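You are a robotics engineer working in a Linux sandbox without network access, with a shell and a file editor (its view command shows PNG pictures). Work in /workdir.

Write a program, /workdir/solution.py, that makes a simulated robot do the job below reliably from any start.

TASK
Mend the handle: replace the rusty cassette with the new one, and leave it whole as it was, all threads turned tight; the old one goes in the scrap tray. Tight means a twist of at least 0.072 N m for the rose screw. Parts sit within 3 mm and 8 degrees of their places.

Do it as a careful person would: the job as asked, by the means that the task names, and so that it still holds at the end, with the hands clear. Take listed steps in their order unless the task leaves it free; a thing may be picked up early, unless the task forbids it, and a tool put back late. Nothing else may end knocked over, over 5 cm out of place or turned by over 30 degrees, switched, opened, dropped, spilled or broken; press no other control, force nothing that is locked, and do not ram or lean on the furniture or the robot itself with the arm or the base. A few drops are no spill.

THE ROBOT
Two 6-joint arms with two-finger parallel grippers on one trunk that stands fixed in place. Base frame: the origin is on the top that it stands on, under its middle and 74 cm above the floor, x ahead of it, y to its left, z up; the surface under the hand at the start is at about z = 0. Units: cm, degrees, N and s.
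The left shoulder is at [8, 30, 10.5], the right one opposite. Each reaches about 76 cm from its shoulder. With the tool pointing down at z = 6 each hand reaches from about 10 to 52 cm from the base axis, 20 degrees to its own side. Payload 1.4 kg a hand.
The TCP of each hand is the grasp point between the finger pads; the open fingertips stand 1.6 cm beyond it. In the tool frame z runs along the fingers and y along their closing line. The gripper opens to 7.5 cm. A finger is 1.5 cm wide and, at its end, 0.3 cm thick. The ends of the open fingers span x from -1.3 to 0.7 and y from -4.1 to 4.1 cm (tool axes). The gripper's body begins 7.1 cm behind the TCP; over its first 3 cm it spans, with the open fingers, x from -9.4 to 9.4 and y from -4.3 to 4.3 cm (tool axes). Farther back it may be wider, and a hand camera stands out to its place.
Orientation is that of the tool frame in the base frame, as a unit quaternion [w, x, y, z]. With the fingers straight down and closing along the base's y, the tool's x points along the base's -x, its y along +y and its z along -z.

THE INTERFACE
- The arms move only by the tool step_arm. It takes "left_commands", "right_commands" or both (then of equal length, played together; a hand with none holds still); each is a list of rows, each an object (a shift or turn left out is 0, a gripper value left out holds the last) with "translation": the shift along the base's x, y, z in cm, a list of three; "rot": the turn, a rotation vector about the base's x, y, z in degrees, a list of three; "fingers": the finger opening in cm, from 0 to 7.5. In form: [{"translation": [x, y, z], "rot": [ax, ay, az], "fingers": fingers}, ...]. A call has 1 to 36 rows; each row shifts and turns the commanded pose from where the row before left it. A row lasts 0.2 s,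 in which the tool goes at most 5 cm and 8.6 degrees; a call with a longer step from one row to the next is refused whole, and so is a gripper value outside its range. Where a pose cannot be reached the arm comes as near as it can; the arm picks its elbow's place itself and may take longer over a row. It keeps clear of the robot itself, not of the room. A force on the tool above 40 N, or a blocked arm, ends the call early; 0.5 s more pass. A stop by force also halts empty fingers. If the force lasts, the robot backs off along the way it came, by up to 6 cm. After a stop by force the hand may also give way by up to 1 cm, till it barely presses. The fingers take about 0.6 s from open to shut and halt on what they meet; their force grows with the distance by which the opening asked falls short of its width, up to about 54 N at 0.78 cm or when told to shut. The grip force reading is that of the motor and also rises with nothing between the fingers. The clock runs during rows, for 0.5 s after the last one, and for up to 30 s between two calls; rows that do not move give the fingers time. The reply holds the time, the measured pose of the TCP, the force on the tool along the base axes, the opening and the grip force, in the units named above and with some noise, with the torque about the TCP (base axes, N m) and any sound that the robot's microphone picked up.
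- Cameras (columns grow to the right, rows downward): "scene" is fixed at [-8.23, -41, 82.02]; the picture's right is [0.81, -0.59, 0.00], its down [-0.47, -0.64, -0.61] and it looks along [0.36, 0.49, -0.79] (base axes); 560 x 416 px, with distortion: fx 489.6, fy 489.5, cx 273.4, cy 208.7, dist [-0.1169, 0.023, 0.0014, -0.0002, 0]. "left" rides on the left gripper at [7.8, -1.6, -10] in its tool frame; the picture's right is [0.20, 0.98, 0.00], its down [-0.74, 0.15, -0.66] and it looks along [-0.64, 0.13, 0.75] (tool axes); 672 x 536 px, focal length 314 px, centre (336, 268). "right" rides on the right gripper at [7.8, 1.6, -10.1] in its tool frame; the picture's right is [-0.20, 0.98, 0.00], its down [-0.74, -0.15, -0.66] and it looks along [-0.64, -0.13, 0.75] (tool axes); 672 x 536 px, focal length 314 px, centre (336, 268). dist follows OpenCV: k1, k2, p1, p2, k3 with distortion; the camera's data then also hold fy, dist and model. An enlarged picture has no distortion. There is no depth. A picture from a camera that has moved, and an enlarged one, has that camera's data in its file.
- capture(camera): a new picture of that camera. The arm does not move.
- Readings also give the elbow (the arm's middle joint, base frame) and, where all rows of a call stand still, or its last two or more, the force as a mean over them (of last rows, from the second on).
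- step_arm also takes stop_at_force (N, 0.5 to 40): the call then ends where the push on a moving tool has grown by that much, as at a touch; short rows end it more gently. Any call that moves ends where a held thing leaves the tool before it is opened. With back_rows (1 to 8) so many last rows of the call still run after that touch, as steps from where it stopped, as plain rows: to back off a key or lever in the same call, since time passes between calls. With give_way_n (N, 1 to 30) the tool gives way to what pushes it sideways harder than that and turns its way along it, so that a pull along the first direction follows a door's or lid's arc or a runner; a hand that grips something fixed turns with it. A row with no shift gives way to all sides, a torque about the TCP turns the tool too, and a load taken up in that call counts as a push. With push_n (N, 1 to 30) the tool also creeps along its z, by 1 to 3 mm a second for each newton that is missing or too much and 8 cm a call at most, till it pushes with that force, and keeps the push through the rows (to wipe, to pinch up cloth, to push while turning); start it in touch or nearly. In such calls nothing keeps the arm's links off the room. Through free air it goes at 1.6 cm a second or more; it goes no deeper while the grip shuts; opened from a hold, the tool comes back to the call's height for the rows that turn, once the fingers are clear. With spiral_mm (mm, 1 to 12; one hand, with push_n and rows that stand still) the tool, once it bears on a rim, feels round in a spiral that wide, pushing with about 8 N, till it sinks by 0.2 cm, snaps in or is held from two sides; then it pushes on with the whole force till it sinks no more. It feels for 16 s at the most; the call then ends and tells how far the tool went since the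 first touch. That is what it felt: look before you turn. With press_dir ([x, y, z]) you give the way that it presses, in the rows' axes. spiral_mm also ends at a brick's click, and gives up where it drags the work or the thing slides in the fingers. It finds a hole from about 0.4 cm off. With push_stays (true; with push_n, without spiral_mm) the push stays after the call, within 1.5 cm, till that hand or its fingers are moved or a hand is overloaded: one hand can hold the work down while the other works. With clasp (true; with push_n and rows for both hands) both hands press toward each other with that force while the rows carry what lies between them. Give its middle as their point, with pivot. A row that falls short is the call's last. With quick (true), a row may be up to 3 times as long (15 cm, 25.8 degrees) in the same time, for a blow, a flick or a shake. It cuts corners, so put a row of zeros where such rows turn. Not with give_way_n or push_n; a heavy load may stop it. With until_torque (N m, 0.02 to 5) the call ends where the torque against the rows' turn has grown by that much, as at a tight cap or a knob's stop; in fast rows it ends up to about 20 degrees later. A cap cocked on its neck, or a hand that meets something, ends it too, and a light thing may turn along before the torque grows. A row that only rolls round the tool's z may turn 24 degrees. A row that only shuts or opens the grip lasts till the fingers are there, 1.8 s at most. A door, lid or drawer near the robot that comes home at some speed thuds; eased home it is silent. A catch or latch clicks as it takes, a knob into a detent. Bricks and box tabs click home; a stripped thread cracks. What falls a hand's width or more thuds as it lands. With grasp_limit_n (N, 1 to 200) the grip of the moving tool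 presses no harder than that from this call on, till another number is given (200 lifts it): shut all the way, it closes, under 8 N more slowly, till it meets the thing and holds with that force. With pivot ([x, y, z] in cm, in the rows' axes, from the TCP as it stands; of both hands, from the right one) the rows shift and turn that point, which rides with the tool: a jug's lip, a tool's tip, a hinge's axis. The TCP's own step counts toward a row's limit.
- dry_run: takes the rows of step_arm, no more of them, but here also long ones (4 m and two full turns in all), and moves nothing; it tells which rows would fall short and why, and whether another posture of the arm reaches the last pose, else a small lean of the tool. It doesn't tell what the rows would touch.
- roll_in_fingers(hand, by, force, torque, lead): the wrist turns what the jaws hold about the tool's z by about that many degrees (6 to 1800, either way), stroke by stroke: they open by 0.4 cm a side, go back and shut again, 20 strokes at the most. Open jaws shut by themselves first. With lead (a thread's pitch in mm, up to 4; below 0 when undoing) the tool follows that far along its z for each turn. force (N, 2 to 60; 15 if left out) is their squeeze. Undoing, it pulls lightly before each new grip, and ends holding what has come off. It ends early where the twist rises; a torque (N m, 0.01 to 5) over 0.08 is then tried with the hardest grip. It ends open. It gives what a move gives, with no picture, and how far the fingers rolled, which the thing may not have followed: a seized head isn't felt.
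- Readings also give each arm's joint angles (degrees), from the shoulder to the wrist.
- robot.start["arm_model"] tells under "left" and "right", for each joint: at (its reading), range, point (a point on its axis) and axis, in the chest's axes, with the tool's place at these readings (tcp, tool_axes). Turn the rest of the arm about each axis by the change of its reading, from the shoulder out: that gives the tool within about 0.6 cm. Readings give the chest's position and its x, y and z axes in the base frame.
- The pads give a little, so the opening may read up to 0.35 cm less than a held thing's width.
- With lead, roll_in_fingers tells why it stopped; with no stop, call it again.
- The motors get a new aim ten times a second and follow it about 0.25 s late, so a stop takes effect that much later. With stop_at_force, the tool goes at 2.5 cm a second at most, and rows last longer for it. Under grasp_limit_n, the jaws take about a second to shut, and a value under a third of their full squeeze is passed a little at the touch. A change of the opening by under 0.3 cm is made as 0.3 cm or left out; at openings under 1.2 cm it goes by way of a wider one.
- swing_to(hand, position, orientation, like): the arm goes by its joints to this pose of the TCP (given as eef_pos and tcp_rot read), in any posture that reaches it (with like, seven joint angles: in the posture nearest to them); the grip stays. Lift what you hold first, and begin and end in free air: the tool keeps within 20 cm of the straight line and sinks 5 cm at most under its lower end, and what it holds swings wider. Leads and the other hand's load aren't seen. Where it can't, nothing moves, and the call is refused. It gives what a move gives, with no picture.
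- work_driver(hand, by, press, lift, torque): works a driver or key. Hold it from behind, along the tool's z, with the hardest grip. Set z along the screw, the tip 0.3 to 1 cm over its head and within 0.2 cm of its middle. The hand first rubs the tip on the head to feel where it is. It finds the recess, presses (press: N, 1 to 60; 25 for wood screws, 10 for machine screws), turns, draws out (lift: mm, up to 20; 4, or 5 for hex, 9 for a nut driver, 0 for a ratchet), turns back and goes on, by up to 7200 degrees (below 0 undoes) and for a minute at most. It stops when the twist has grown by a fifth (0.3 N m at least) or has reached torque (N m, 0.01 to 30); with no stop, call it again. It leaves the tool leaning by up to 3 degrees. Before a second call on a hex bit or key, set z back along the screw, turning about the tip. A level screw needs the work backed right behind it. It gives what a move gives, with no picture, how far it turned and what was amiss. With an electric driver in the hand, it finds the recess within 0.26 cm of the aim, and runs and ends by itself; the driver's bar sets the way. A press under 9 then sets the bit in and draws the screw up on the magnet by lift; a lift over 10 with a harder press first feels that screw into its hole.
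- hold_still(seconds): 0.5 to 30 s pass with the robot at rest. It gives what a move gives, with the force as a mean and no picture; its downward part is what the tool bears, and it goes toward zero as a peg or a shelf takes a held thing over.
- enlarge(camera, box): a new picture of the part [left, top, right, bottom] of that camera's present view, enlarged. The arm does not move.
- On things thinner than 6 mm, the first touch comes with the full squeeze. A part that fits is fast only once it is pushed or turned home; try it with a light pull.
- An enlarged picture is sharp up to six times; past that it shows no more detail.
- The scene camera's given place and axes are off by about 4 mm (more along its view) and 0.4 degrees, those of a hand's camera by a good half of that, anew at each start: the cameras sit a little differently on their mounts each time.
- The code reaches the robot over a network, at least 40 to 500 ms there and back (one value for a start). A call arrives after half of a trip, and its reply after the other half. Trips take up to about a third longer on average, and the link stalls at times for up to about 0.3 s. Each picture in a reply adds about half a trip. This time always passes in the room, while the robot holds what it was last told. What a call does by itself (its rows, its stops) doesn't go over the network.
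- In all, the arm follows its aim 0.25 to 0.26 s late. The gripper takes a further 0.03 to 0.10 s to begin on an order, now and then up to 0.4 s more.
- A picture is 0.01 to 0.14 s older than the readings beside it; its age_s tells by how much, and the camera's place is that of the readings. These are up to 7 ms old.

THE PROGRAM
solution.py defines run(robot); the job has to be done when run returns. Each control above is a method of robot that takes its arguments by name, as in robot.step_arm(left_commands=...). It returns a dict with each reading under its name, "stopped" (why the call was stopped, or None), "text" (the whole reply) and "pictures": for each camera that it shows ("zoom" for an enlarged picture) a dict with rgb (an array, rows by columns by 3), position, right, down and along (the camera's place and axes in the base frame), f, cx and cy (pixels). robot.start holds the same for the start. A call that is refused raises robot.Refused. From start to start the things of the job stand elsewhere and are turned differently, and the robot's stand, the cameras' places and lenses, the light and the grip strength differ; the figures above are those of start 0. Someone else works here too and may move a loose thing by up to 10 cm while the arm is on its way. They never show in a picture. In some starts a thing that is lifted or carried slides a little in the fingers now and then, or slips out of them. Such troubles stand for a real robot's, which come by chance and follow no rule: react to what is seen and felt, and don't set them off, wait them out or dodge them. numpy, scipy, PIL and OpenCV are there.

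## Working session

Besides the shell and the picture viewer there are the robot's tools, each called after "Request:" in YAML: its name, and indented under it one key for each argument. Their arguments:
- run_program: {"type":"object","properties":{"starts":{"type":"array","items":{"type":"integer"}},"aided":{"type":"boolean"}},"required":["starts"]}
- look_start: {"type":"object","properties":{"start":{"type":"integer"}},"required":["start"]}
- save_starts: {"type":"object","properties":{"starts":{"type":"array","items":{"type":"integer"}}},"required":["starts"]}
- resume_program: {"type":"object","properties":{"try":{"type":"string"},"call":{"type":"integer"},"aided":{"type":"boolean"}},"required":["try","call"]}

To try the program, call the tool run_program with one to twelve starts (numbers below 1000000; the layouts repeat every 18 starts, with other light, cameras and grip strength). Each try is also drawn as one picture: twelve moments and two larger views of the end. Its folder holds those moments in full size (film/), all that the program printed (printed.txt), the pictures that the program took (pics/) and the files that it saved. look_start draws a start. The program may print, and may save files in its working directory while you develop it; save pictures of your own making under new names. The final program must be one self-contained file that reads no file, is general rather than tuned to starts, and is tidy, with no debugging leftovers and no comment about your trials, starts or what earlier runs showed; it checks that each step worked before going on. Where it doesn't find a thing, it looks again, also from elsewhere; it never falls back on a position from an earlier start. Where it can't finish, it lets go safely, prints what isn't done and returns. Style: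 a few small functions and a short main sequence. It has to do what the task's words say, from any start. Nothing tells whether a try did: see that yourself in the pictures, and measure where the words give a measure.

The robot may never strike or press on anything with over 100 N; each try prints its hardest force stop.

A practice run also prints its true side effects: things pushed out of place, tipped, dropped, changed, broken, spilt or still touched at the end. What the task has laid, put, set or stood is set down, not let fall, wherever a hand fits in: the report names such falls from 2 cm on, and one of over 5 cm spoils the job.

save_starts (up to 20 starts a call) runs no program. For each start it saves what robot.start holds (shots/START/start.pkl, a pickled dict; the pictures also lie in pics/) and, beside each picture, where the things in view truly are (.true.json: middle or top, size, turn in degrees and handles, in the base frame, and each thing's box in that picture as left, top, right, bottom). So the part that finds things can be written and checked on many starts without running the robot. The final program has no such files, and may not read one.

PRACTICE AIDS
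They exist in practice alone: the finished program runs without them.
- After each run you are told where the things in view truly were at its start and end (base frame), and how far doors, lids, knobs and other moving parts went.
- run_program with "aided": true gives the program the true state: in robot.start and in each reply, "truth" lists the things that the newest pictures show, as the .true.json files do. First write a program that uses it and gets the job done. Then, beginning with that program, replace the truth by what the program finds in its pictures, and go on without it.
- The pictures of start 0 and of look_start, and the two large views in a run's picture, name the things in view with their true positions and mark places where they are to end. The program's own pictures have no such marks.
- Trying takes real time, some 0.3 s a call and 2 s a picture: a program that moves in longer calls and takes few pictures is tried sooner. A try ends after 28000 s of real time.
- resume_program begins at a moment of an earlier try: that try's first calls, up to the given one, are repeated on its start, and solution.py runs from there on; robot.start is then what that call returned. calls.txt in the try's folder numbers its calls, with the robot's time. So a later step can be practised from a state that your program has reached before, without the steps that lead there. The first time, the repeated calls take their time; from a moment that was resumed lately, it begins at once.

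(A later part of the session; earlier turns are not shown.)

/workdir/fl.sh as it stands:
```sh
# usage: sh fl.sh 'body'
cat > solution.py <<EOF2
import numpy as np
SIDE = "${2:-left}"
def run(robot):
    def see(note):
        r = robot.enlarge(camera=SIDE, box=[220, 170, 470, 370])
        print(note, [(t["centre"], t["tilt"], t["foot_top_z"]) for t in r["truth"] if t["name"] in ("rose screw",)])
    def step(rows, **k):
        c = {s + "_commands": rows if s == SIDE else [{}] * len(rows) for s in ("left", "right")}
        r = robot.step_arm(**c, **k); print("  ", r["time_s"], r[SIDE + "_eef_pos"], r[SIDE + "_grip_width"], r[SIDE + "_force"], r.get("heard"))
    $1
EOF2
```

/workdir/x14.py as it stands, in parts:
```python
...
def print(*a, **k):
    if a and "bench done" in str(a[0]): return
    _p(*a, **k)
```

Request:
run_program:
  starts: [310,311,312,313,314,315,316,317,318,319,320,321]

```text
start 310: the program ran to its end; ended at 1199 s after 642 calls; force stops 0; side effects: none; picture: runs/112_start310/film.png
truly, at the start (base frame, cm): new cassette middle [13.8, -6.8, 0.5], turned -51.0 degrees; rose cover middle [28.0, -2.5, 4.8], turned -90.0 degrees; door lever middle [28.0, 2.4, 8.1], turned -90.0 degrees; handle scrap top [36.3, 20.9, 0.4], turned -111.0 degrees; scrap tray middle [36.3, 20.9, 1.1], turned -111.0 degrees; cross screwdriver middle [21.3, 31.2, 1.5], turned -109.0 degrees; door handle leaflet middle [57.9, 0.4, 13.3], turned -80.0 degrees
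truly, at the end (base frame, cm): new cassette middle [28.0, -2.5, 4.0], turned -90.0 degrees; rose plate middle [28.0, -2.5, 4.9], turned -90.0 degrees; rose screw middle [28.0, -0.7, 4.3], turned -86.0 degrees; rose screw middle [28.0, -4.3, 4.3], turned 86.0 degrees; rose cover middle [28.0, -2.5, 4.8], turned -90.0 degrees; door lever middle [28.0, 2.4, 8.1], turned -90.0 degrees; rusty cassette middle [35.4, 21.3, 0.9], turned -120.0 degrees; handle scrap top [36.3, 20.9, 0.4], turned -111.0 degrees; cross screwdriver middle [21.3, 31.2, 1.5], turned -109.0 degrees; scrap tray middle [36.3, 20.9, 1.1], turned -111.0 degrees
The plate: it has slipped out of the fingers.
The lever: something is in the way down.
RESULT ended 1198.7

start 311: the program ran to its end; ended at 1063 s after 523 calls; force stops 0; side effects: none; picture: runs/112_start311/film.png
truly, at the start (base frame, cm): new cassette middle [19.7, -23.1, 0.5], turned -162.0 degrees; rose cover middle [33.0, -7.5, 4.8], turned -90.0 degrees; door lever middle [33.0, -2.6, 8.1], turned -90.0 degrees; handle scrap top [46.1, 24.4, 0.4], turned -105.0 degrees; scrap tray middle [46.1, 24.4, 1.1], turned -105.0 degrees; cross screwdriver middle [20.1, 12.4, 1.5], turned -58.0 degrees; door handle leaflet middle [65.0, -11.7, 13.3], turned -97.0 degrees
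truly, at the end (base frame, cm): rose cover middle [33.0, -7.5, 4.8], turned -89.0 degrees; door lever middle [33.0, -2.6, 8.1], turned -90.0 degrees; rusty cassette middle [45.1, 24.5, 0.9], turned -30.0 degrees; handle scrap top [46.1, 24.4, 0.4], turned -105.0 degrees; scrap tray middle [46.1, 24.4, 1.1], turned -105.0 degrees; cross screwdriver middle [20.1, 12.4, 1.5], turned -58.0 degrees
RESULT ended 1063.0

start 312: the program ran to its end; ended at 1053 s after 582 calls; force stops 0; side effects: none; picture: runs/112_start312/film.png
truly, at the start (base frame, cm): new cassette middle [45.7, -30.2, 0.5], turned 122.0 degrees; rose cover middle [33.0, -7.5, 4.8], turned -90.0 degrees; door lever middle [33.0, -2.6, 8.1], turned -90.0 degrees; handle scrap top [47.9, 10.0, 0.4], turned -84.0 degrees; cross screwdriver middle [21.7, 20.5, 1.5], turned -128.0 degrees; scrap tray middle [47.9, 10.0, 1.1], turned -84.0 degrees; door handle leaflet middle [68.7, -3.9, 13.3], turned -92.0 degrees
truly, at the end (base frame, cm): rose cover middle [33.0, -7.5, 4.8], turned -90.0 degrees; door lever middle [33.0, -2.6, 8.1], turned -91.0 degrees; rusty cassette middle [47.2, 10.6, 0.9], turned -60.0 degrees; handle scrap top [47.9, 10.0, 0.4], turned -84.0 degrees; cross screwdriver middle [21.7, 20.5, 1.5], turned -128.0 degrees; scrap tray middle [47.9, 10.0, 1.1], turned -84.0 degrees
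The lever: something is in the way down.
RESULT ended 1053.0

start 313: the program ran to its end; ended at 1310 s after 629 calls; force stops 0; side effects: none; picture: runs/112_start313/film.png
truly, at the start (base frame, cm): new cassette middle [17.6, -20.1, 0.5], turned 5.0 degrees; rose cover middle [33.0, -7.5, 4.8], turned -90.0 degrees; door lever middle [33.0, -2.6, 8.1], turned -90.0 degrees; handle scrap top [45.1, 23.2, 0.4], turned -109.0 degrees; scrap tray middle [45.1, 23.2, 1.1], turned -109.0 degrees; cross screwdriver middle [18.9, 16.7, 1.5], turned -115.0 degrees; door handle leaflet middle [64.3, -7.8, 13.3], turned -86.0 degrees
truly, at the end (base frame, cm): rose cover middle [33.0, -7.5, 4.8], turned -90.0 degrees; door lever middle [33.0, -2.6, 8.1], turned -90.0 degrees; rusty cassette middle [44.5, 23.3, 0.9], turned -60.0 degrees; handle scrap top [45.1, 23.4, 0.4], turned -109.0 degrees; cross screwdriver middle [18.9, 16.7, 1.5], turned -115.0 degrees; scrap tray middle [45.1, 23.4, 1.1], turned -109.0 degrees
The cover: something is in the way down.
RESULT ended 1309.7

start 314: the program ran to its end; ended at 1087 s after 617 calls; force stops 1, the hardest at 40 N; side effects: none; picture: runs/112_start314/film.png
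truly, at the start (base frame, cm): new cassette middle [29.6, -14.8, 0.5], turned 86.0 degrees; rose cover middle [28.0, -2.5, 4.8], turned -90.0 degrees; door lever middle [28.0, 2.4, 8.1], turned -90.0 degrees; handle scrap top [40.9, 28.2, 0.4], turned -97.0 degrees; scrap tray middle [40.9, 28.2, 1.1], turned -97.0 degrees; cross screwdriver middle [20.7, 29.5, 1.5], turned -122.0 degrees; door handle leaflet middle [61.0, 2.5, 13.3], turned -98.0 degrees
truly, at the end (base frame, cm): new cassette middle [28.0, -2.5, 4.0], turned 89.0 degrees; rose plate middle [28.0, -2.5, 4.9], turned -89.0 degrees; rose screw middle [28.0, -4.3, 4.3], turned 47.0 degrees; rose cover middle [28.0, -2.5, 4.8], turned -90.0 degrees; door lever middle [28.1, 2.4, 8.1], turned -91.0 degrees; rusty cassette middle [39.6, 28.2, 0.9], turned -60.0 degrees; handle scrap top [40.9, 28.2, 0.4], turned -97.0 degrees; cross screwdriver middle [20.7, 29.5, 1.5], turned -122.0 degrees; scrap tray middle [40.9, 28.2, 1.1], turned -97.0 degrees
The plate: a screw has missed its thread.
RESULT ended 1087.2

start 315: the program ran to its end; ended at 1083 s after 554 calls; force stops 0; side effects: none; picture: runs/112_start315/film.png
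truly, at the start (base frame, cm): new cassette middle [31.0, -16.8, 0.5], turned 157.0 degrees; rose cover middle [33.0, -7.5, 4.8], turned -90.0 degrees; door lever middle [33.0, -2.6, 8.1], turned -90.0 degrees; handle scrap top [41.6, 19.9, 0.4], turned -116.0 degrees; scrap tray middle [41.6, 19.9, 1.1], turned -116.0 degrees; cross screwdriver middle [26.9, 26.5, 1.5], turned -66.0 degrees; door handle leaflet middle [61.3, 6.0, 13.3], turned -90.0 degrees
truly, at the end (base frame, cm): new cassette middle [33.0, -7.5, 4.0], turned -90.0 degrees; rose plate middle [33.0, -7.5, 4.9], turned 89.0 degrees; rose screw middle [33.0, -9.3, 4.3], turned -106.0 degrees; rose screw middle [33.0, -5.7, 4.3], turned -63.0 degrees; rose cover middle [33.0, -7.5, 4.8], turned -90.0 degrees; door lever middle [33.0, -2.6, 8.1], turned -90.0 degrees; rusty cassette middle [40.6, 20.0, 0.9], turned -60.0 degrees; handle scrap top [41.6, 19.9, 0.4], turned -116.0 degrees; cross screwdriver middle [26.9, 26.5, 1.5], turned -66.0 degrees; scrap tray middle [41.6, 19.9, 1.1], turned -116.0 degrees
The new cassette: it has slid in the fingers.
RESULT ended 1083.0

start 316: the program ran to its end; ended at 1270 s after 558 calls; force stops 0; side effects: none; picture: runs/112_start316/film.png
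truly, at the start (base frame, cm): new cassette middle [16.9, -7.6, 0.5], turned 165.0 degrees; rose cover middle [33.0, -12.5, 4.8], turned -90.0 degrees; door lever middle [33.0, -7.6, 8.1], turned -90.0 degrees; handle scrap top [43.0, 19.4, 0.4], turned -69.0 degrees; scrap tray middle [43.0, 19.4, 1.1], turned -69.0 degrees; cross screwdriver middle [26.5, 20.7, 1.5], turned -103.0 degrees; door handle leaflet middle [64.8, -12.9, 13.3], turned -83.0 degrees
truly, at the end (base frame, cm): rose cover middle [33.0, -12.5, 4.8], turned -89.0 degrees; door lever middle [33.0, -7.6, 8.1], turned -90.0 degrees; rusty cassette middle [42.4, 19.6, 0.9], turned -60.0 degrees; handle scrap top [43.0, 19.4, 0.4], turned -69.0 degrees; cross screwdriver middle [26.5, 20.7, 1.5], turned -103.0 degrees; scrap tray middle [43.0, 19.4, 1.1], turned -69.0 degrees
RESULT ended 1269.4

start 317: the program ran to its end; ended at 1209 s after 555 calls; force stops 0; side effects: none; picture: runs/112_start317/film.png
truly, at the start (base frame, cm): new cassette middle [18.8, -15.7, 0.5], turned 123.0 degrees; rose cover middle [28.0, -2.5, 4.8], turned -90.0 degrees; door lever middle [28.0, 2.4, 8.1], turned -90.0 degrees; handle scrap top [36.3, 30.4, 0.4], turned -90.0 degrees; scrap tray middle [36.3, 30.4, 1.1], turned -90.0 degrees; cross screwdriver middle [20.8, 21.8, 1.5], turned -56.0 degrees; door handle leaflet middle [60.0, -3.4, 13.3], turned -94.0 degrees
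truly, at the end (base frame, cm): new cassette middle [28.0, -2.5, 4.0], turned 90.0 degrees; rose plate middle [28.0, -2.5, 4.9], turned -90.0 degrees; rose screw middle [28.0, -0.7, 4.3], turned -126.0 degrees; rose screw middle [28.0, -4.3, 4.3], turned -161.0 degrees; rose cover middle [28.0, -2.5, 4.8], turned -90.0 degrees; door lever middle [28.1, 2.4, 8.1], turned -91.0 degrees; rusty cassette middle [35.1, 30.3, 0.9], turned -90.0 degrees; handle scrap top [36.3, 30.4, 0.4], turned -90.0 degrees; scrap tray middle [36.3, 30.4, 1.1], turned -90.0 degrees; cross screwdriver middle [20.8, 21.8, 1.5], turned -56.0 degrees
The new cassette: the right hand was stopped on its way.
RESULT ended 1209.2

start 318: the program ran to its end; ended at 1102 s after 581 calls; force stops 0; side effects: none; picture: runs/112_start318/film.png
truly, at the start (base frame, cm): new cassette middle [32.7, -25.4, 0.5], turned -123.0 degrees; rose cover middle [23.0, -22.5, 4.8], turned -90.0 degrees; door lever middle [23.0, -17.6, 8.1], turned -90.0 degrees; handle scrap top [33.5, 0.7, 0.4], turned -90.0 degrees; door handle leaflet middle [57.0, -5.0, 13.3], turned -84.0 degrees; scrap tray middle [33.5, 0.7, 1.1], turned -90.0 degrees; cross screwdriver middle [15.1, 4.8, 1.5], turned -84.0 degrees
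truly, at the end (base frame, cm): new cassette middle [23.0, -22.5, 4.0], turned -90.0 degrees; rose cover middle [23.0, -22.5, 4.8], turned -90.0 degrees; door lever middle [23.0, -17.6, 8.1], turned -90.0 degrees; rusty cassette middle [33.1, 0.0, 0.9], turned -90.0 degrees; handle scrap top [33.5, 0.7, 0.4], turned -90.0 degrees; cross screwdriver middle [15.1, 4.8, 1.5], turned -84.0 degrees
The lever: the right hand was stopped on its way.
RESULT ended 1102.0

start 319: the program ran to its end; ended at 1100 s after 555 calls; force stops 1, the hardest at 40 N; side effects: none; picture: runs/112_start319/film.png
truly, at the start (base frame, cm): new cassette middle [19.1, -21.5, 0.5], turned -31.0 degrees; rose cover middle [33.0, -17.5, 4.8], turned -90.0 degrees; door lever middle [33.0, -12.6, 8.1], turned -90.0 degrees; handle scrap top [41.1, 14.9, 0.4], turned -70.0 degrees; scrap tray middle [41.1, 14.9, 1.1], turned -70.0 degrees; cross screwdriver middle [25.4, 8.9, 1.5], turned -102.0 degrees; door handle leaflet middle [64.3, -5.1, 13.3], turned -91.0 degrees
truly, at the end (base frame, cm): rose cover middle [33.0, -17.5, 4.8], turned -90.0 degrees; door lever middle [33.0, -12.6, 8.1], turned -90.0 degrees; rusty cassette middle [41.1, 14.6, 0.9], turned -60.0 degrees; handle scrap top [41.1, 14.9, 0.4], turned -70.0 degrees; scrap tray middle [41.1, 14.9, 1.1], turned -70.0 degrees; cross screwdriver middle [25.4, 8.9, 1.5], turned -102.0 degrees
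The lever: something is in the way down.
RESULT ended 1099.7

start 320: the program ran to its end; ended at 1326 s after 586 calls; force stops 0; side effects: none; picture: runs/112_start320/film.png
truly, at the start (base frame, cm): new cassette middle [28.7, -20.9, 0.5], turned 159.0 degrees; rose cover middle [33.0, -7.5, 4.8], turned -90.0 degrees; door lever middle [33.0, -2.6, 8.1], turned -90.0 degrees; handle scrap top [45.5, 25.9, 0.4], turned -67.0 degrees; scrap tray middle [45.5, 25.9, 1.1], turned -67.0 degrees; cross screwdriver middle [31.9, 19.5, 1.5], turned -93.0 degrees; door handle leaflet middle [67.8, 1.9, 13.3], turned -96.0 degrees
truly, at the end (base frame, cm): new cassette middle [33.0, -7.5, 4.0], turned 90.0 degrees; rose plate middle [33.0, -7.5, 4.9], turned -92.0 degrees; rose screw middle [33.0, -5.7, 4.3], turned 104.0 degrees; rose screw middle [33.0, -9.3, 4.3], turned 120.0 degrees; rose cover middle [33.0, -7.5, 4.8], turned -90.0 degrees; door lever middle [33.0, -2.6, 8.1], turned -90.0 degrees; rusty cassette middle [44.7, 26.1, 0.9], turned 60.0 degrees; handle scrap top [45.5, 25.9, 0.4], turned -67.0 degrees; cross screwdriver middle [31.9, 19.5, 1.5], turned -93.0 degrees; scrap tray middle [45.5, 25.9, 1.1], turned -67.0 degrees
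The new cassette: the right hand was stopped on its way.
RESULT ended 1325.5

start 321: the program ran to its end; ended at 1216 s after 603 calls; force stops 0; side effects: none; picture: runs/112_start321/film.png
truly, at the start (base frame, cm): new cassette middle [33.9, -24.7, 0.5], turned -72.0 degrees; rose cover middle [28.0, -2.5, 4.8], turned -90.0 degrees; door lever middle [28.0, 2.4, 8.1], turned -90.0 degrees; handle scrap top [41.0, 29.5, 0.4], turned -63.0 degrees; scrap tray middle [41.0, 29.5, 1.1], turned -63.0 degrees; cross screwdriver middle [21.2, 32.2, 1.5], turned -122.0 degrees; door handle leaflet middle [57.2, -4.7, 13.3], turned -95.0 degrees
truly, at the end (base frame, cm): new cassette middle [28.0, -2.5, 4.0], turned -90.0 degrees; rose plate middle [28.0, -2.5, 4.9], turned -90.0 degrees; rose screw middle [28.0, -0.7, 4.3], turned -75.0 degrees; rose cover middle [28.0, -2.5, 4.8], turned -89.0 degrees; door lever middle [28.0, 2.4, 8.1], turned -90.0 degrees; rusty cassette middle [40.0, 29.6, 0.9], turned -30.0 degrees; handle scrap top [41.0, 29.5, 0.4], turned -63.0 degrees; cross screwdriver middle [21.2, 32.2, 1.5], turned -122.0 degrees; scrap tray middle [41.0, 29.5, 1.1], turned -63.0 degrees
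A screw: the fingers do not come down round the screw.
The new cassette: it has slipped out of the fingers.
A screw: the fingers do not come down round the screw.
RESULT ended 1216.2
```

```bash
cd /workdir; for s in 310 312 319 313; do echo "== $s"; grep -B9 "in the way down" runs/112_start$s/log.txt | cut -c1-175; done
```

```text
== 310
   to [0.  0.  6.1] 0 yaw 90 1158.8 call 616
   door right 2 of 2 0.0 [-0.01 -0.   -0.01] [0.01 0.01 0.  ]
   see lever [-0.06  0.    9.27] -0 -> [-0.01  0.14  0.01] [ 5.9 -0.  -0.4] 0.48 | err None 
   stop: stopped in row 6 (right hand): the force on the tool changed by as much as was a [-0.04  0.24 11.23]
   lowered [-1.1 -1.7 -3.1] [-0.06  0.    1.54] [-0.06 -0.09 -0.32]
   stop: stopped in row 3 (right hand): the force on the tool changed by as much as was a [ 0.01  0.2  11.23]
   lowered [-0.5 -1.9 -1.9] [-0.01 -0.03  1.54] [ 0.19 -0.33 -0.54]
   stop: stopped in row 3 (right hand): the force on the tool changed by as much as was a [ 0.02  0.22 11.03]
   lowered [-0.5 -1.9 -3.4] [ 0.01 -0.01  1.35] [-0.13 -0.3  -0.13]
The lever: something is in the way down.
== 312
   to [0.  0.  6.1] 0 yaw 90 1010.7 call 552
   door right 4 of 4 0.2 [ 0.02 -0.01  0.  ] [ 0.05 -0.06 -0.01]
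   see lever [0.14 0.1  9.36] -0 -> [ 0.02 -0.13  0.  ] [-0.   0.6  2.3] 0.53 | err None 
   stop: stopped in row 7 (right hand): the force on the tool changed by as much as was a [-0.12  0.15 11.01]
   lowered [-0.9 -2.  -2.2] [-0.07  0.01  1.31] [-0.04 -0.5   0.29]
   stop: stopped in row 2 (right hand): the force on the tool changed by as much as was a [-0.13  0.16 11.01]
   lowered [0.9 0.3 0.2] [-0.08  0.03  1.31] [ 0.04 -0.59  0.45]
   stop: stopped in row 3 (right hand): the force on the tool changed by as much as was a [-0.11  0.15 10.92]
   lowered [ 0.1 -2.3 -1.7] [-0.05  0.02  1.22] [-0.2  -0.35  0.45]
The lever: something is in the way down.
== 319
   to [0.  0.  6.1] 0 yaw 90 1055.4 call 526
   door right 3 of 3 0.5 [-0.04  0.01 -0.  ] [0.03 0.1  0.05]
   see lever [ 0.05 -0.12  9.31] 0 -> [ 0.14 -0.25  0.03] [1.  0.5 2. ] 0.47 | err None 
   stop: stopped in row 3 (right hand): the force on the tool changed by as much as was a [-0.17  0.31 12.05]
   lowered [-1.7  0.   0.2] [-0.02 -0.    2.39] [-0.21 -0.48 -0.33]
   stop: stopped in row 3 (right hand): the force on the tool changed by as much as was a [-0.21  0.26 12.05]
   lowered [-0.9 -0.7 -0.8] [-0.06 -0.05  2.38] [-0.37 -0.32 -0.26]
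   stop: stopped in row 3 (right hand): the force on the tool changed by as much as was a [-0.24  0.25 12.04]
   lowered [-0.2 -0.7  2. ] [-0.09 -0.07  2.37] [-0.54 -0.32 -0.26]
The lever: something is in the way down.
== 313
   to [0.  0.  3.5] 0 yaw 54 1224.2 call 577
   door right 4 of 4 1.0 [-0.    0.04  0.04] [ 0.06 -0.09 -0.01]
   see cover [-0.17 -0.18  9.59] -0 -> [-0.03  0.    0.1 ] [ 0.3 -0.4  0. ] 0.89 | err None 
   stop: stopped in row 12 (right hand): the force on the tool changed by as much as was  [0.08 0.18 7.68]
   lowered [-1.1 -0.7 -0.2] [0.03 0.18 1.79] [-0.13  0.38  0.11]
   stop: stopped in row 2 (right hand): the force on the tool changed by as much as was a [0.07 0.21 7.68]
   lowered [-1.4 -0.4 -0.1] [0.03 0.2  1.78] [-0.03  0.17  0.27]
   stop: stopped in row 3 (right hand): the force on the tool changed by as much as was a [0.02 0.21 7.61]
   lowered [-1.5 -1.  -0.9] [-0.03  0.2   1.71] [ 0.07 -0.03  0.01]
The cover: something is in the way down.
```

```bash
cd /workdir && cat > t48.py <<'EOF'
import glob, sys, re
for f in sorted(sum((glob.glob(f"runs/{r}_start*/log.txt") for r in sys.argv[1:]), [])):
    L = open(f).read().split("=== STEP 15")[1:]
    if not L: continue
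    L = L[0].split("\n"); out = []
    for i, l in enumerate(L):
        if l.startswith("   to ["):
            s = next(x for x in L[i:] if "see lever" in x)
            rest = "\n".join(L[i:]); nxt = re.search(r"HEARD|The lever", rest)
            out.append(re.sub(r"\s+", " ", s.split("->")[1].split("|")[0]) + (" BAD" if nxt and nxt[0] != "HEARD" else ""))
    print(f[13:17], " ;".join(out))
EOF
python3 t48.py 094 098 112
```

```text
t262  [-0.11 0.12 0.01] [-0. 0.7 0. ] 0.56 
t263  [-0.1 -0.01 -0.01] [-0. 0.2 0.3] 0.69 
t264  [-0.1 0.12 -0.01] [0.1 0.8 0.6] 0.8 
t265  [ 0. -0. -0.02] [-0.4 0.2 0.2] 0.65 
t266  [ 0.1 0.25 -0.01] [ 0.2 -0.5 1.5] 0.64 
t267  [-0.1 0.12 0. ] [-0.2 0.8 0. ] 0.76 
t268  [ 0.01 -0.13 0.02] [0.1 0.5 0.2] 0.78 
t269  [-0.01 0.12 -0. ] [ 0.4 -0.1 0.2] 0.78 
t270  [0.13 0.25 0.01] [ 0.5 -0. 1.8] 0.56 
t272  [ 0.12 0.12 -0.01] [-0.1 -0.3 1.8] 0.48 
t273  [ 0.11 0.12 -0.01] [ 0.1 -0.3 1.6] 0.56 
t274  [-0.11 0.25 -0. ] [-0.3 0.4 -0.1] 0.68 
t275  [ 0.01 0.12 -0. ] [ 0.4 -0.1 -0.1] 0.56 
t276  [ 0.11 -0. 0. ] [ 0.4 -0.3 1.8] 0.63 
t277  [-0.02 0.12 -0. ] [-0. -0.4 -0.3] 0.78 
t279  [ 0.01 -0.01 -0.01] [-0.1 0.2 -0.3] 0.68 
t280  [ 0.38 0.2 -0. ] [ 0.1 0.1 10.2] 0.67  BAD ; [-0.01 0.12 -0.01] [ 0.2 -0.2 -0.1] 0.57 
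t281  [-0.1 0. 0.01] [0.1 0.6 0.3] 0.72 
t282  [-0.01 0.01 0. ] [ 0.2 -0.4 0.4] 0.83 
t284  [ 0.01 0.12 -0.01] [-0.1 -0.1 0. ] 0.8 
t285  [0.13 0.26 0.02] [ 5.9 -0.2 2.1] 0.52  BAD ; [-0.01 -0.01 -0.01] [-0.1 -0. -0.1] 0.56  ; [0.12 0.26 0.01] [-0.1 -0.2 1.3] 0.79 
t310  [-0.01 0.14 0.01] [ 5.9 -0. -0.4] 0.48  BAD ; [0.01 0. 0.01] [-5.7 0.1 0.5] 0.54 
t311  [0.13 0.26 0.01] [-0.2 0.2 2.2] 0.61 
t312  [ 0.02 -0.13 0. ] [-0. 0.6 2.3] 0.53  BAD ; [ 0.12 0.12 -0.02] [-0. -0.4 0.4] 0.56 
t313  [0.01 0.26 0.01] [0.3 0.2 0.5] 0.7 
t314  [ 0.11 0.12 -0. ] [ 0.6 -0.4 1.8] 0.66 
t315  [ 0.1 0.13 -0.01] [-0.2 -0.5 -0.2] 0.7 
t316  [ 0.01 0.12 -0.01] [-0.3 0.3 -0.3] 0.76 
t317  [ 0.24 0.13 -0.01] [-0. -0.3 2.3] 0.52 
t318  [-0.02 0. 0.01] [ 0.1 -0.7 -0.5] 0.82 
t319  [ 0.14 -0.25 0.03] [1. 0.5 2. ] 0.47  BAD ; [-0.02 0.25 -0.01] [-0.7 -0.3 -0.2] 0.72 
t320  [ 0.12 0. -0.01] [-0.1 0.1 1.3] 0.65 
t321  [0.12 0.26 0.01] [ 0.1 -0.2 1. ] 0.82 
```

```bash
cd /workdir && cat > t49.py <<'EOF'
import glob, sys, re, pickle, collections, numpy as np
d = collections.defaultdict(list)
for f in sorted(sum((glob.glob(f"runs/{r}_start*/log.txt") for r in sys.argv[1:]), [])):
    held = False
    for l in open(f):
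        if l.startswith("   gripped"): held = True
        if l.startswith(("PLAN", "=== STEP", "The ")) or "HEADS" in l: held = False
        m = re.match(r"   see (.*?) \[(.*?)\] .* -> (.*) ([\d.]+) \| err", l)
        if m and held and float(m[2].split()[2]) > (6.2 if m[1] == "lever" and abs(float(m[2].split()[0])) < 1 else 3 if m[1] in ("lever", "rusty cassette") else 4.55):
            d[m[1]].append(0 if m[3] == "None" else float(m[4]))
for k, v in d.items(): print(k, len(v), "none", v.count(0), np.percentile([x for x in v if x], [0, 2, 5, 10, 25, 50]).round(2))
EOF
python3 t49.py 094 098 112; for s in 314 319; do echo "== $s"; grep -n -B6 -A4 "stop: .*above\|stop: .*40\|stop: .*overl" runs/112_start$s/log.txt | cut -c1-175 | head -30; done
```

```text
lever 70 none 1 [0.47 0.47 0.48 0.53 0.64 0.7 ]
cover 70 none 1 [0.53 0.71 0.84 0.87 0.89 0.9 ]
plate 195 none 0 [0.59 0.66 0.7  0.73 0.8  0.82]
rusty cassette 36 none 0 [0.71 0.73 0.78 0.8  0.84 0.85]
new cassette 37 none 0 [0.81 0.82 0.82 0.83 0.83 0.84]
== 314
53-  | back [ 0.14 -0.25 -0.1 ] [ 1.2  1.1 -0.5]   door right 4 of 4 5.0 [ 0.17 -0.11  0.02] [-0.04  0.01 -0.21]
54-     [-0.05 -0.01  0.19] 5.52 [-0.8  1.1  6.2] 0.02 0.73 137.3
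55-  | back [ 0.01 -0.05  0.02] [0.4 1.7 0.1]   door right 4 of 4 1.3 [-0.05  0.04 -0.02] [ 0.04 -0.01  0.12]
56-     [-0.07 -0.02  0.15] 5.55 [-2.2  1.1  9.6] 0.01 0.73 146.4
57-  | back [-0.13 -0.01 -0.12] [-0.2  0.9  0.1]     [-0.01 -0.02  0.03] 5.59 [-1.8  1.9  9.2] -0.01 0.73 153.4
58-  | back [-0.1   0.   -0.17] [-0.1 -0.4  0.3]     [ 0.03 -0.01  0.01] 5.62 [-0.6  0.9  9.1] 0.0 0.76 160.5
59:  | back [-0.2   0.04 -0.21] [0.1 1.3 0.4]   stop: stopped in row 4 (right hand): the force on the tool passed its limit at 40 N (t [-0.04  1.86  7.6 ]
60-     [-0.04  0.06  0.34] 5.66 [-0.1 -0.3 -0.3] 0.02 0.2 166.5
61-  | back [-0.08 -0.   -0.07] [ 0.3  0.6 -0.4]   door right 4 of 4 0.3 [-0.02  0.01 -0.  ] [-0.05 -0.08  0.06]
62-     [-0.   -0.02  0.02] 5.66 [-1.9  1.1  7.3] 0.0 0.73 173.6
63-  | back [ 0.07  0.   -0.11] [ 1.   1.6 -0.5]   door right 4 of 4 0.5 [ 0.    0.03 -0.  ] [ 0.06 -0.11  0.02]
== 319
51-   touch [-0.6  0.4  1.4] [0.03 1.84 7.08]
52-  | back [-0.05  0.05 -0.05] [ 0.   0.4 -0.3]   door right 2 of 2 0.2 [0.04 0.01 0.  ] [-0.   -0.04  0.01]
53-     [-0.17 -0.05  0.13] 5.48 [-0.9  1.6  4.2] -0.02 0.73 145.4
54-  | back [ 0.02 -0.04 -0.01] [ 1.8  0.8 -0.1]     [-0.14 -0.08  0.14] 5.5 [-2.1 -1.   2.3] 0.01 0.73 151.1
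55-  | back [0.01 0.07 0.  ] [ 1.1  0.2 -0.5]   door right 4 of 4 1.0 [ 0.01  0.07 -0.04] [ 0.01 -0.03  0.03]
56-     [-0.2  -0.07  0.16] 5.52 [-1.9  1.9  9.8] -0.01 0.73 160.2
57:  | back [ 0.03 -0.08  0.14] [ 1.4  1.  -0.1]   stop: stopped in row 4 (right hand): the force on the tool passed its limit at 40 N (t [-0.07  1.88  7.52]
58-     [-0.07  0.08  0.37] 5.56 [-0.8 -0.6  0.2] 0.01 0.21 165.1
59-  | back [ 0.05  0.12 -0.07] [-0.1  1.1  0.7]   door right 2 of 2 0.2 [-0.03 -0.    0.  ] [0.02 0.01 0.04]
60-     [-0.19 -0.1   0.13] 5.56 [-3.   1.5 10.9] 0.05 0.73 173.0
61-  | back [ 0.06 -0.01  0.02] [0.9 1.5 0.6]   door right 4 of 4 0.8 [ 0.05  0.02 -0.  ] [ 0.01 -0.1  -0.06]
```

```bash
cd /workdir && grep -c "passed its limit" runs/09[1-9]_start*/log.txt runs/10[56]_start*/log.txt runs/11[02]_start*/log.txt | grep -v ":0"; grep -B2 "passed its limit" runs/110_start286/log.txt | cut -c1-200; sed -n 44,52p runs/112_start314/log.txt | cut -c1-160;  grep -n "16[0-9]\.[0-9] s" runs/112_start314/calls.txt runs/112_start319/calls.txt
```

```text
runs/091_start239/log.txt:1
runs/091_start241/log.txt:1
runs/110_start286/log.txt:1
runs/112_start314/log.txt:1
runs/112_start319/log.txt:1
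   turn 2 read [-0.31 -0.25  0.99] bend [-0.   -0.03  0.03 -0.09 -0.01 -0.03] turn [0.07 0.27 0.27] [-1.2  0.1 -1.6]
   turn 2 read [-0.28 -0.22  1.01] bend [-0.02 -0.05  0.06 -0.1  -0.05 -0.09] turn [-0.05  0.    0.19] [-0.5 -0.9 -1. ]
   stop: stopped in row 2 (left hand): the force on the tool passed its limit at 40 N (th [-0.11 -0.01  6.85]
=== STEP 6 tries after call 69 t 104.9
SCREW 1.8 right -88.0 80.0 110.0 call 70
   door right 3 of 3 0.6 [0.06 0.01 0.02] [-0.03 -0.09 -0.06]
   stop: stopped in row 5 (right hand): the force on the tool changed by as much as was a [0.02 1.74 7.14]
   touch [-0.7 -1.2  0.2] [0.02 1.74 7.14]
   stop: stopped in row 3 (right hand): the force on the tool changed by as much as was a [0.05 1.78 7.18]
   touch [-1.5 -2.2 -0.3] [0.05 1.78 7.18]
   stop: stopped in row 3 (right hand): the force on the tool changed by as much as was a [-0.02  1.73  7.12]
   touch [ 0.1 -1.2  0.1] [-0.02  1.73  7.12]
runs/112_start314/calls.txt:97:97 160.5 s step_arm
runs/112_start314/calls.txt:98:98 164.1 s step_arm
runs/112_start314/calls.txt:99:99 165.1 s step_arm
runs/112_start314/calls.txt:100:100 166.5 s step_arm
runs/112_start314/calls.txt:101:101 168.5 s step_arm
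runs/112_start314/calls.txt:102:102 168.6 s capture
runs/112_start314/calls.txt:103:103 169.6 s step_arm
runs/112_start319/calls.txt:99:99 160.2 s step_arm
runs/112_start319/calls.txt:100:100 163.6 s step_arm
runs/112_start319/calls.txt:101:101 165.1 s step_arm
runs/112_start319/calls.txt:102:102 167.5 s step_arm
runs/112_start319/calls.txt:103:103 167.7 s capture
runs/112_start319/calls.txt:104:104 169.0 s step_arm
```

```bash
cd /workdir && sh fl.sh 'print(robot.start["right_eef_pos"], robot.start["right_grip_width"]); step([{"translation": [0, 0, -.52]}] * 2 + [{}], quick=True); see("down"); step([{"fingers": 0}]); see("shut")' right
```

```text
(no output)
```

Request:
resume_program:
  try: "112_start319"
  call: 100
  aided: true

```text
start 319: the program ran to its end; ended at 167 s after 4 calls; force stops 0; side effects: handle screw0 is still touched; picture: runs/113_start319/film.png
truly, at the start (base frame, cm): new cassette middle [19.1, -21.5, 0.5], turned -31.0 degrees; rose cover middle [33.0, -17.5, 4.8], turned -90.0 degrees; door lever middle [33.0, -12.6, 8.1], turned -90.0 degrees; handle scrap top [41.1, 14.9, 0.4], turned -70.0 degrees; scrap tray middle [41.1, 14.9, 1.1], turned -70.0 degrees; cross screwdriver middle [25.4, 8.9, 1.5], turned -102.0 degrees; door handle leaflet middle [64.3, -5.1, 13.3], turned -91.0 degrees
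truly, at the end (base frame, cm): new cassette middle [19.1, -21.5, 0.5], turned -31.0 degrees; rose plate middle [33.0, -17.5, 4.9], turned -90.0 degrees; rose screw middle [33.0, -15.7, 4.3], turned -97.0 degrees; rose screw middle [33.0, -19.3, 4.2], turned -90.0 degrees; rose cover middle [28.9, -10.6, 4.8], turned -60.0 degrees; door lever middle [38.7, -20.6, 2.8], turned -89.0 degrees; rusty cassette middle [33.0, -17.5, 4.0], turned -90.0 degrees; handle scrap top [41.1, 14.9, 0.4], turned -70.0 degrees; cross screwdriver middle [25.4, 8.9, 1.5], turned -102.0 degrees; door handle leaflet middle [64.3, -5.1, 13.3], turned -91.0 degrees; scrap tray middle [41.1, 14.9, 1.1], turned -70.0 degrees
[33.27, -15.6, 8.21] 1.43
   164.9 [33.23, -15.44, 7.34] 1.43 [0.2, -0.3, 1.8] None
down [([33.0, -15.7, 4.3], 0, [2.9, 5.8]), ([33.0, -19.3, 4.2], 0, [2.8, 5.7])]
   166.4 [33.19, -15.49, 7.19] 0.73 [-0.3, -1.2, 0.1] None
shut [([33.0, -15.7, 4.3], 0, [2.9, 5.8]), ([33.0, -19.3, 4.2], 0, [2.8, 5.7])]
```

```bash
cd /workdir && for s in 317 318 320; do echo "== $s"; grep -B5 -A1 "stopped on its way" runs/112_start$s/log.txt | cut -c1-330; done; echo == 321;  grep -B7 "do not come down" runs/112_start321/log.txt | cut -c1-150
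```

```text
== 317
   gripped 4.75 [-0.04 -0.09 -0.04] [-0.02 -0.   -0.01]
   lifted 4.75 [-0.6  0.5 -1.1] [-0.02 -0.02  0.01]
   to [0.  0.  3.5] 0 yaw 45 615.2 call 280
   HEARD thud at 617.2
   stop: stopped in row 6 (right hand): the held thing left the tool; the commanded pose  [-5.79 -7.75 13.52]
The new cassette: the right hand was stopped on its way.
   door NOT SEEN right 1
== 318
   pressed [ 5.1  1.6 28.4] [-0.18 -0.05 -0.36] 5.34
   see cover [0.  0.  3.5] 0 -> [-0.    0.01 -0.01] [-0.1  0.5  0. ] 0.89 | err None 
=== STEP 15 bring after call 547 t 1044.1
PLAN lever right yaw -270 lean 0 1044.1 call 547
   stop: , approached as far as the arm can: row 15 (row 15: the arm would meet the robot's body; short by 0.5 cm and 1.0 degrees) [-5.68 -7.99 10.  ]
The lever: the right hand was stopped on its way.
   door right 3 of 3 0.6 [-0.    0.03  0.03] [ 0.14 -0.    0.06]
== 320
   gripped 4.77 [-0.03 -0.14 -0.02] [-0.07  0.02 -0.05]
   lifted 4.77 [-0.5 -0.3 -1.3] [-0.03 -0.04  0.02]
   to [0.  0.  3.5] 0 yaw 15 672.7 call 287
   HEARD thud at 675.3
   stop: stopped in row 9 (right hand): the held thing left the tool; the commanded pose  [-2.44 -8.45 13.67]
The new cassette: the right hand was stopped on its way.
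   door right 4 of 4 0.7 [-0.04  0.01  0.01] [0.15 0.02 0.05]
== 321
   door left 3 of 3 0.8 [-0.01  0.04 -0.07] [ 0.14  0.02 -0.08]
   stop: stopped in row 7 (left hand): the force on the tool changed by as much as was as [ 0.02 -1.76  7.14]
   touch [-0.5  0.9 -1.1] [ 0.02 -1.76  7.14]
   stop: stopped in row 3 (left hand): the force on the tool changed by as much as was as [-0.02 -1.82  7.19]
   touch [-0.1  0.  -0.3] [-0.02 -1.82  7.19]
   stop: stopped in row 4 (left hand): the force on the tool changed by as much as was as [ 0.04 -1.82  7.22]
   touch [-1.1  1.  -0.7] [ 0.04 -1.82  7.22]
A screw: the fingers do not come down round the screw.
--
   door left 3 of 3 0.4 [-0.02  0.01  0.01] [ 0.05 -0.01 -0.11]
   stop: stopped in row 5 (left hand): the force on the tool changed by as much as was as [-0.12 -1.78  7.15]
   touch [-0.6  1.  -0.9] [-0.12 -1.78  7.15]
   stop: stopped in row 3 (left hand): the force on the tool changed by as much as was as [-0.09 -1.76  7.15]
   touch [-1.1  0.5 -0.5] [-0.09 -1.76  7.15]
   stop: stopped in row 4 (left hand): the force on the tool changed by as much as was as [-0.08 -1.77  7.21]
   touch [-0.2  1.9  0.1] [-0.08 -1.77  7.21]
A screw: the fingers do not come down round the screw.
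```

```bash
cd /workdir && cp final_v1.py solution.py && wc -l src/*.py final_v1.py && cat build.sh sub.py
```

```text
   110 src/1_geo.py
   151 src/2_see.py
   277 src/2_shape.py
   277 src/3_hand.py
   672 src/4_job.py
    75 src/dev.py
     8 src/dev_end.py
  1450 final_v1.py
  3020 total
if [ "$1" = final ]; then cat src/[1-4]_*.py | grep -v '#DEV$' > solution.py; else cat src/[1-4]_*.py src/dev.py $@ src/dev_end.py > solution.py; fi
python3 -m py_compile solution.py
def sub(f,a,b,n=1):
    s=open(f).read(); assert s.count(a)>=1,(f,a); assert n==0 or s.count(a)==n,(f,a,s.count(a)); open(f,'w').write(s.replace(a,b))
G='src/1_geo.py'; V='src/2_see.py'; H='src/3_hand.py'; J='src/4_job.py'; S='src/2_shape.py'
```

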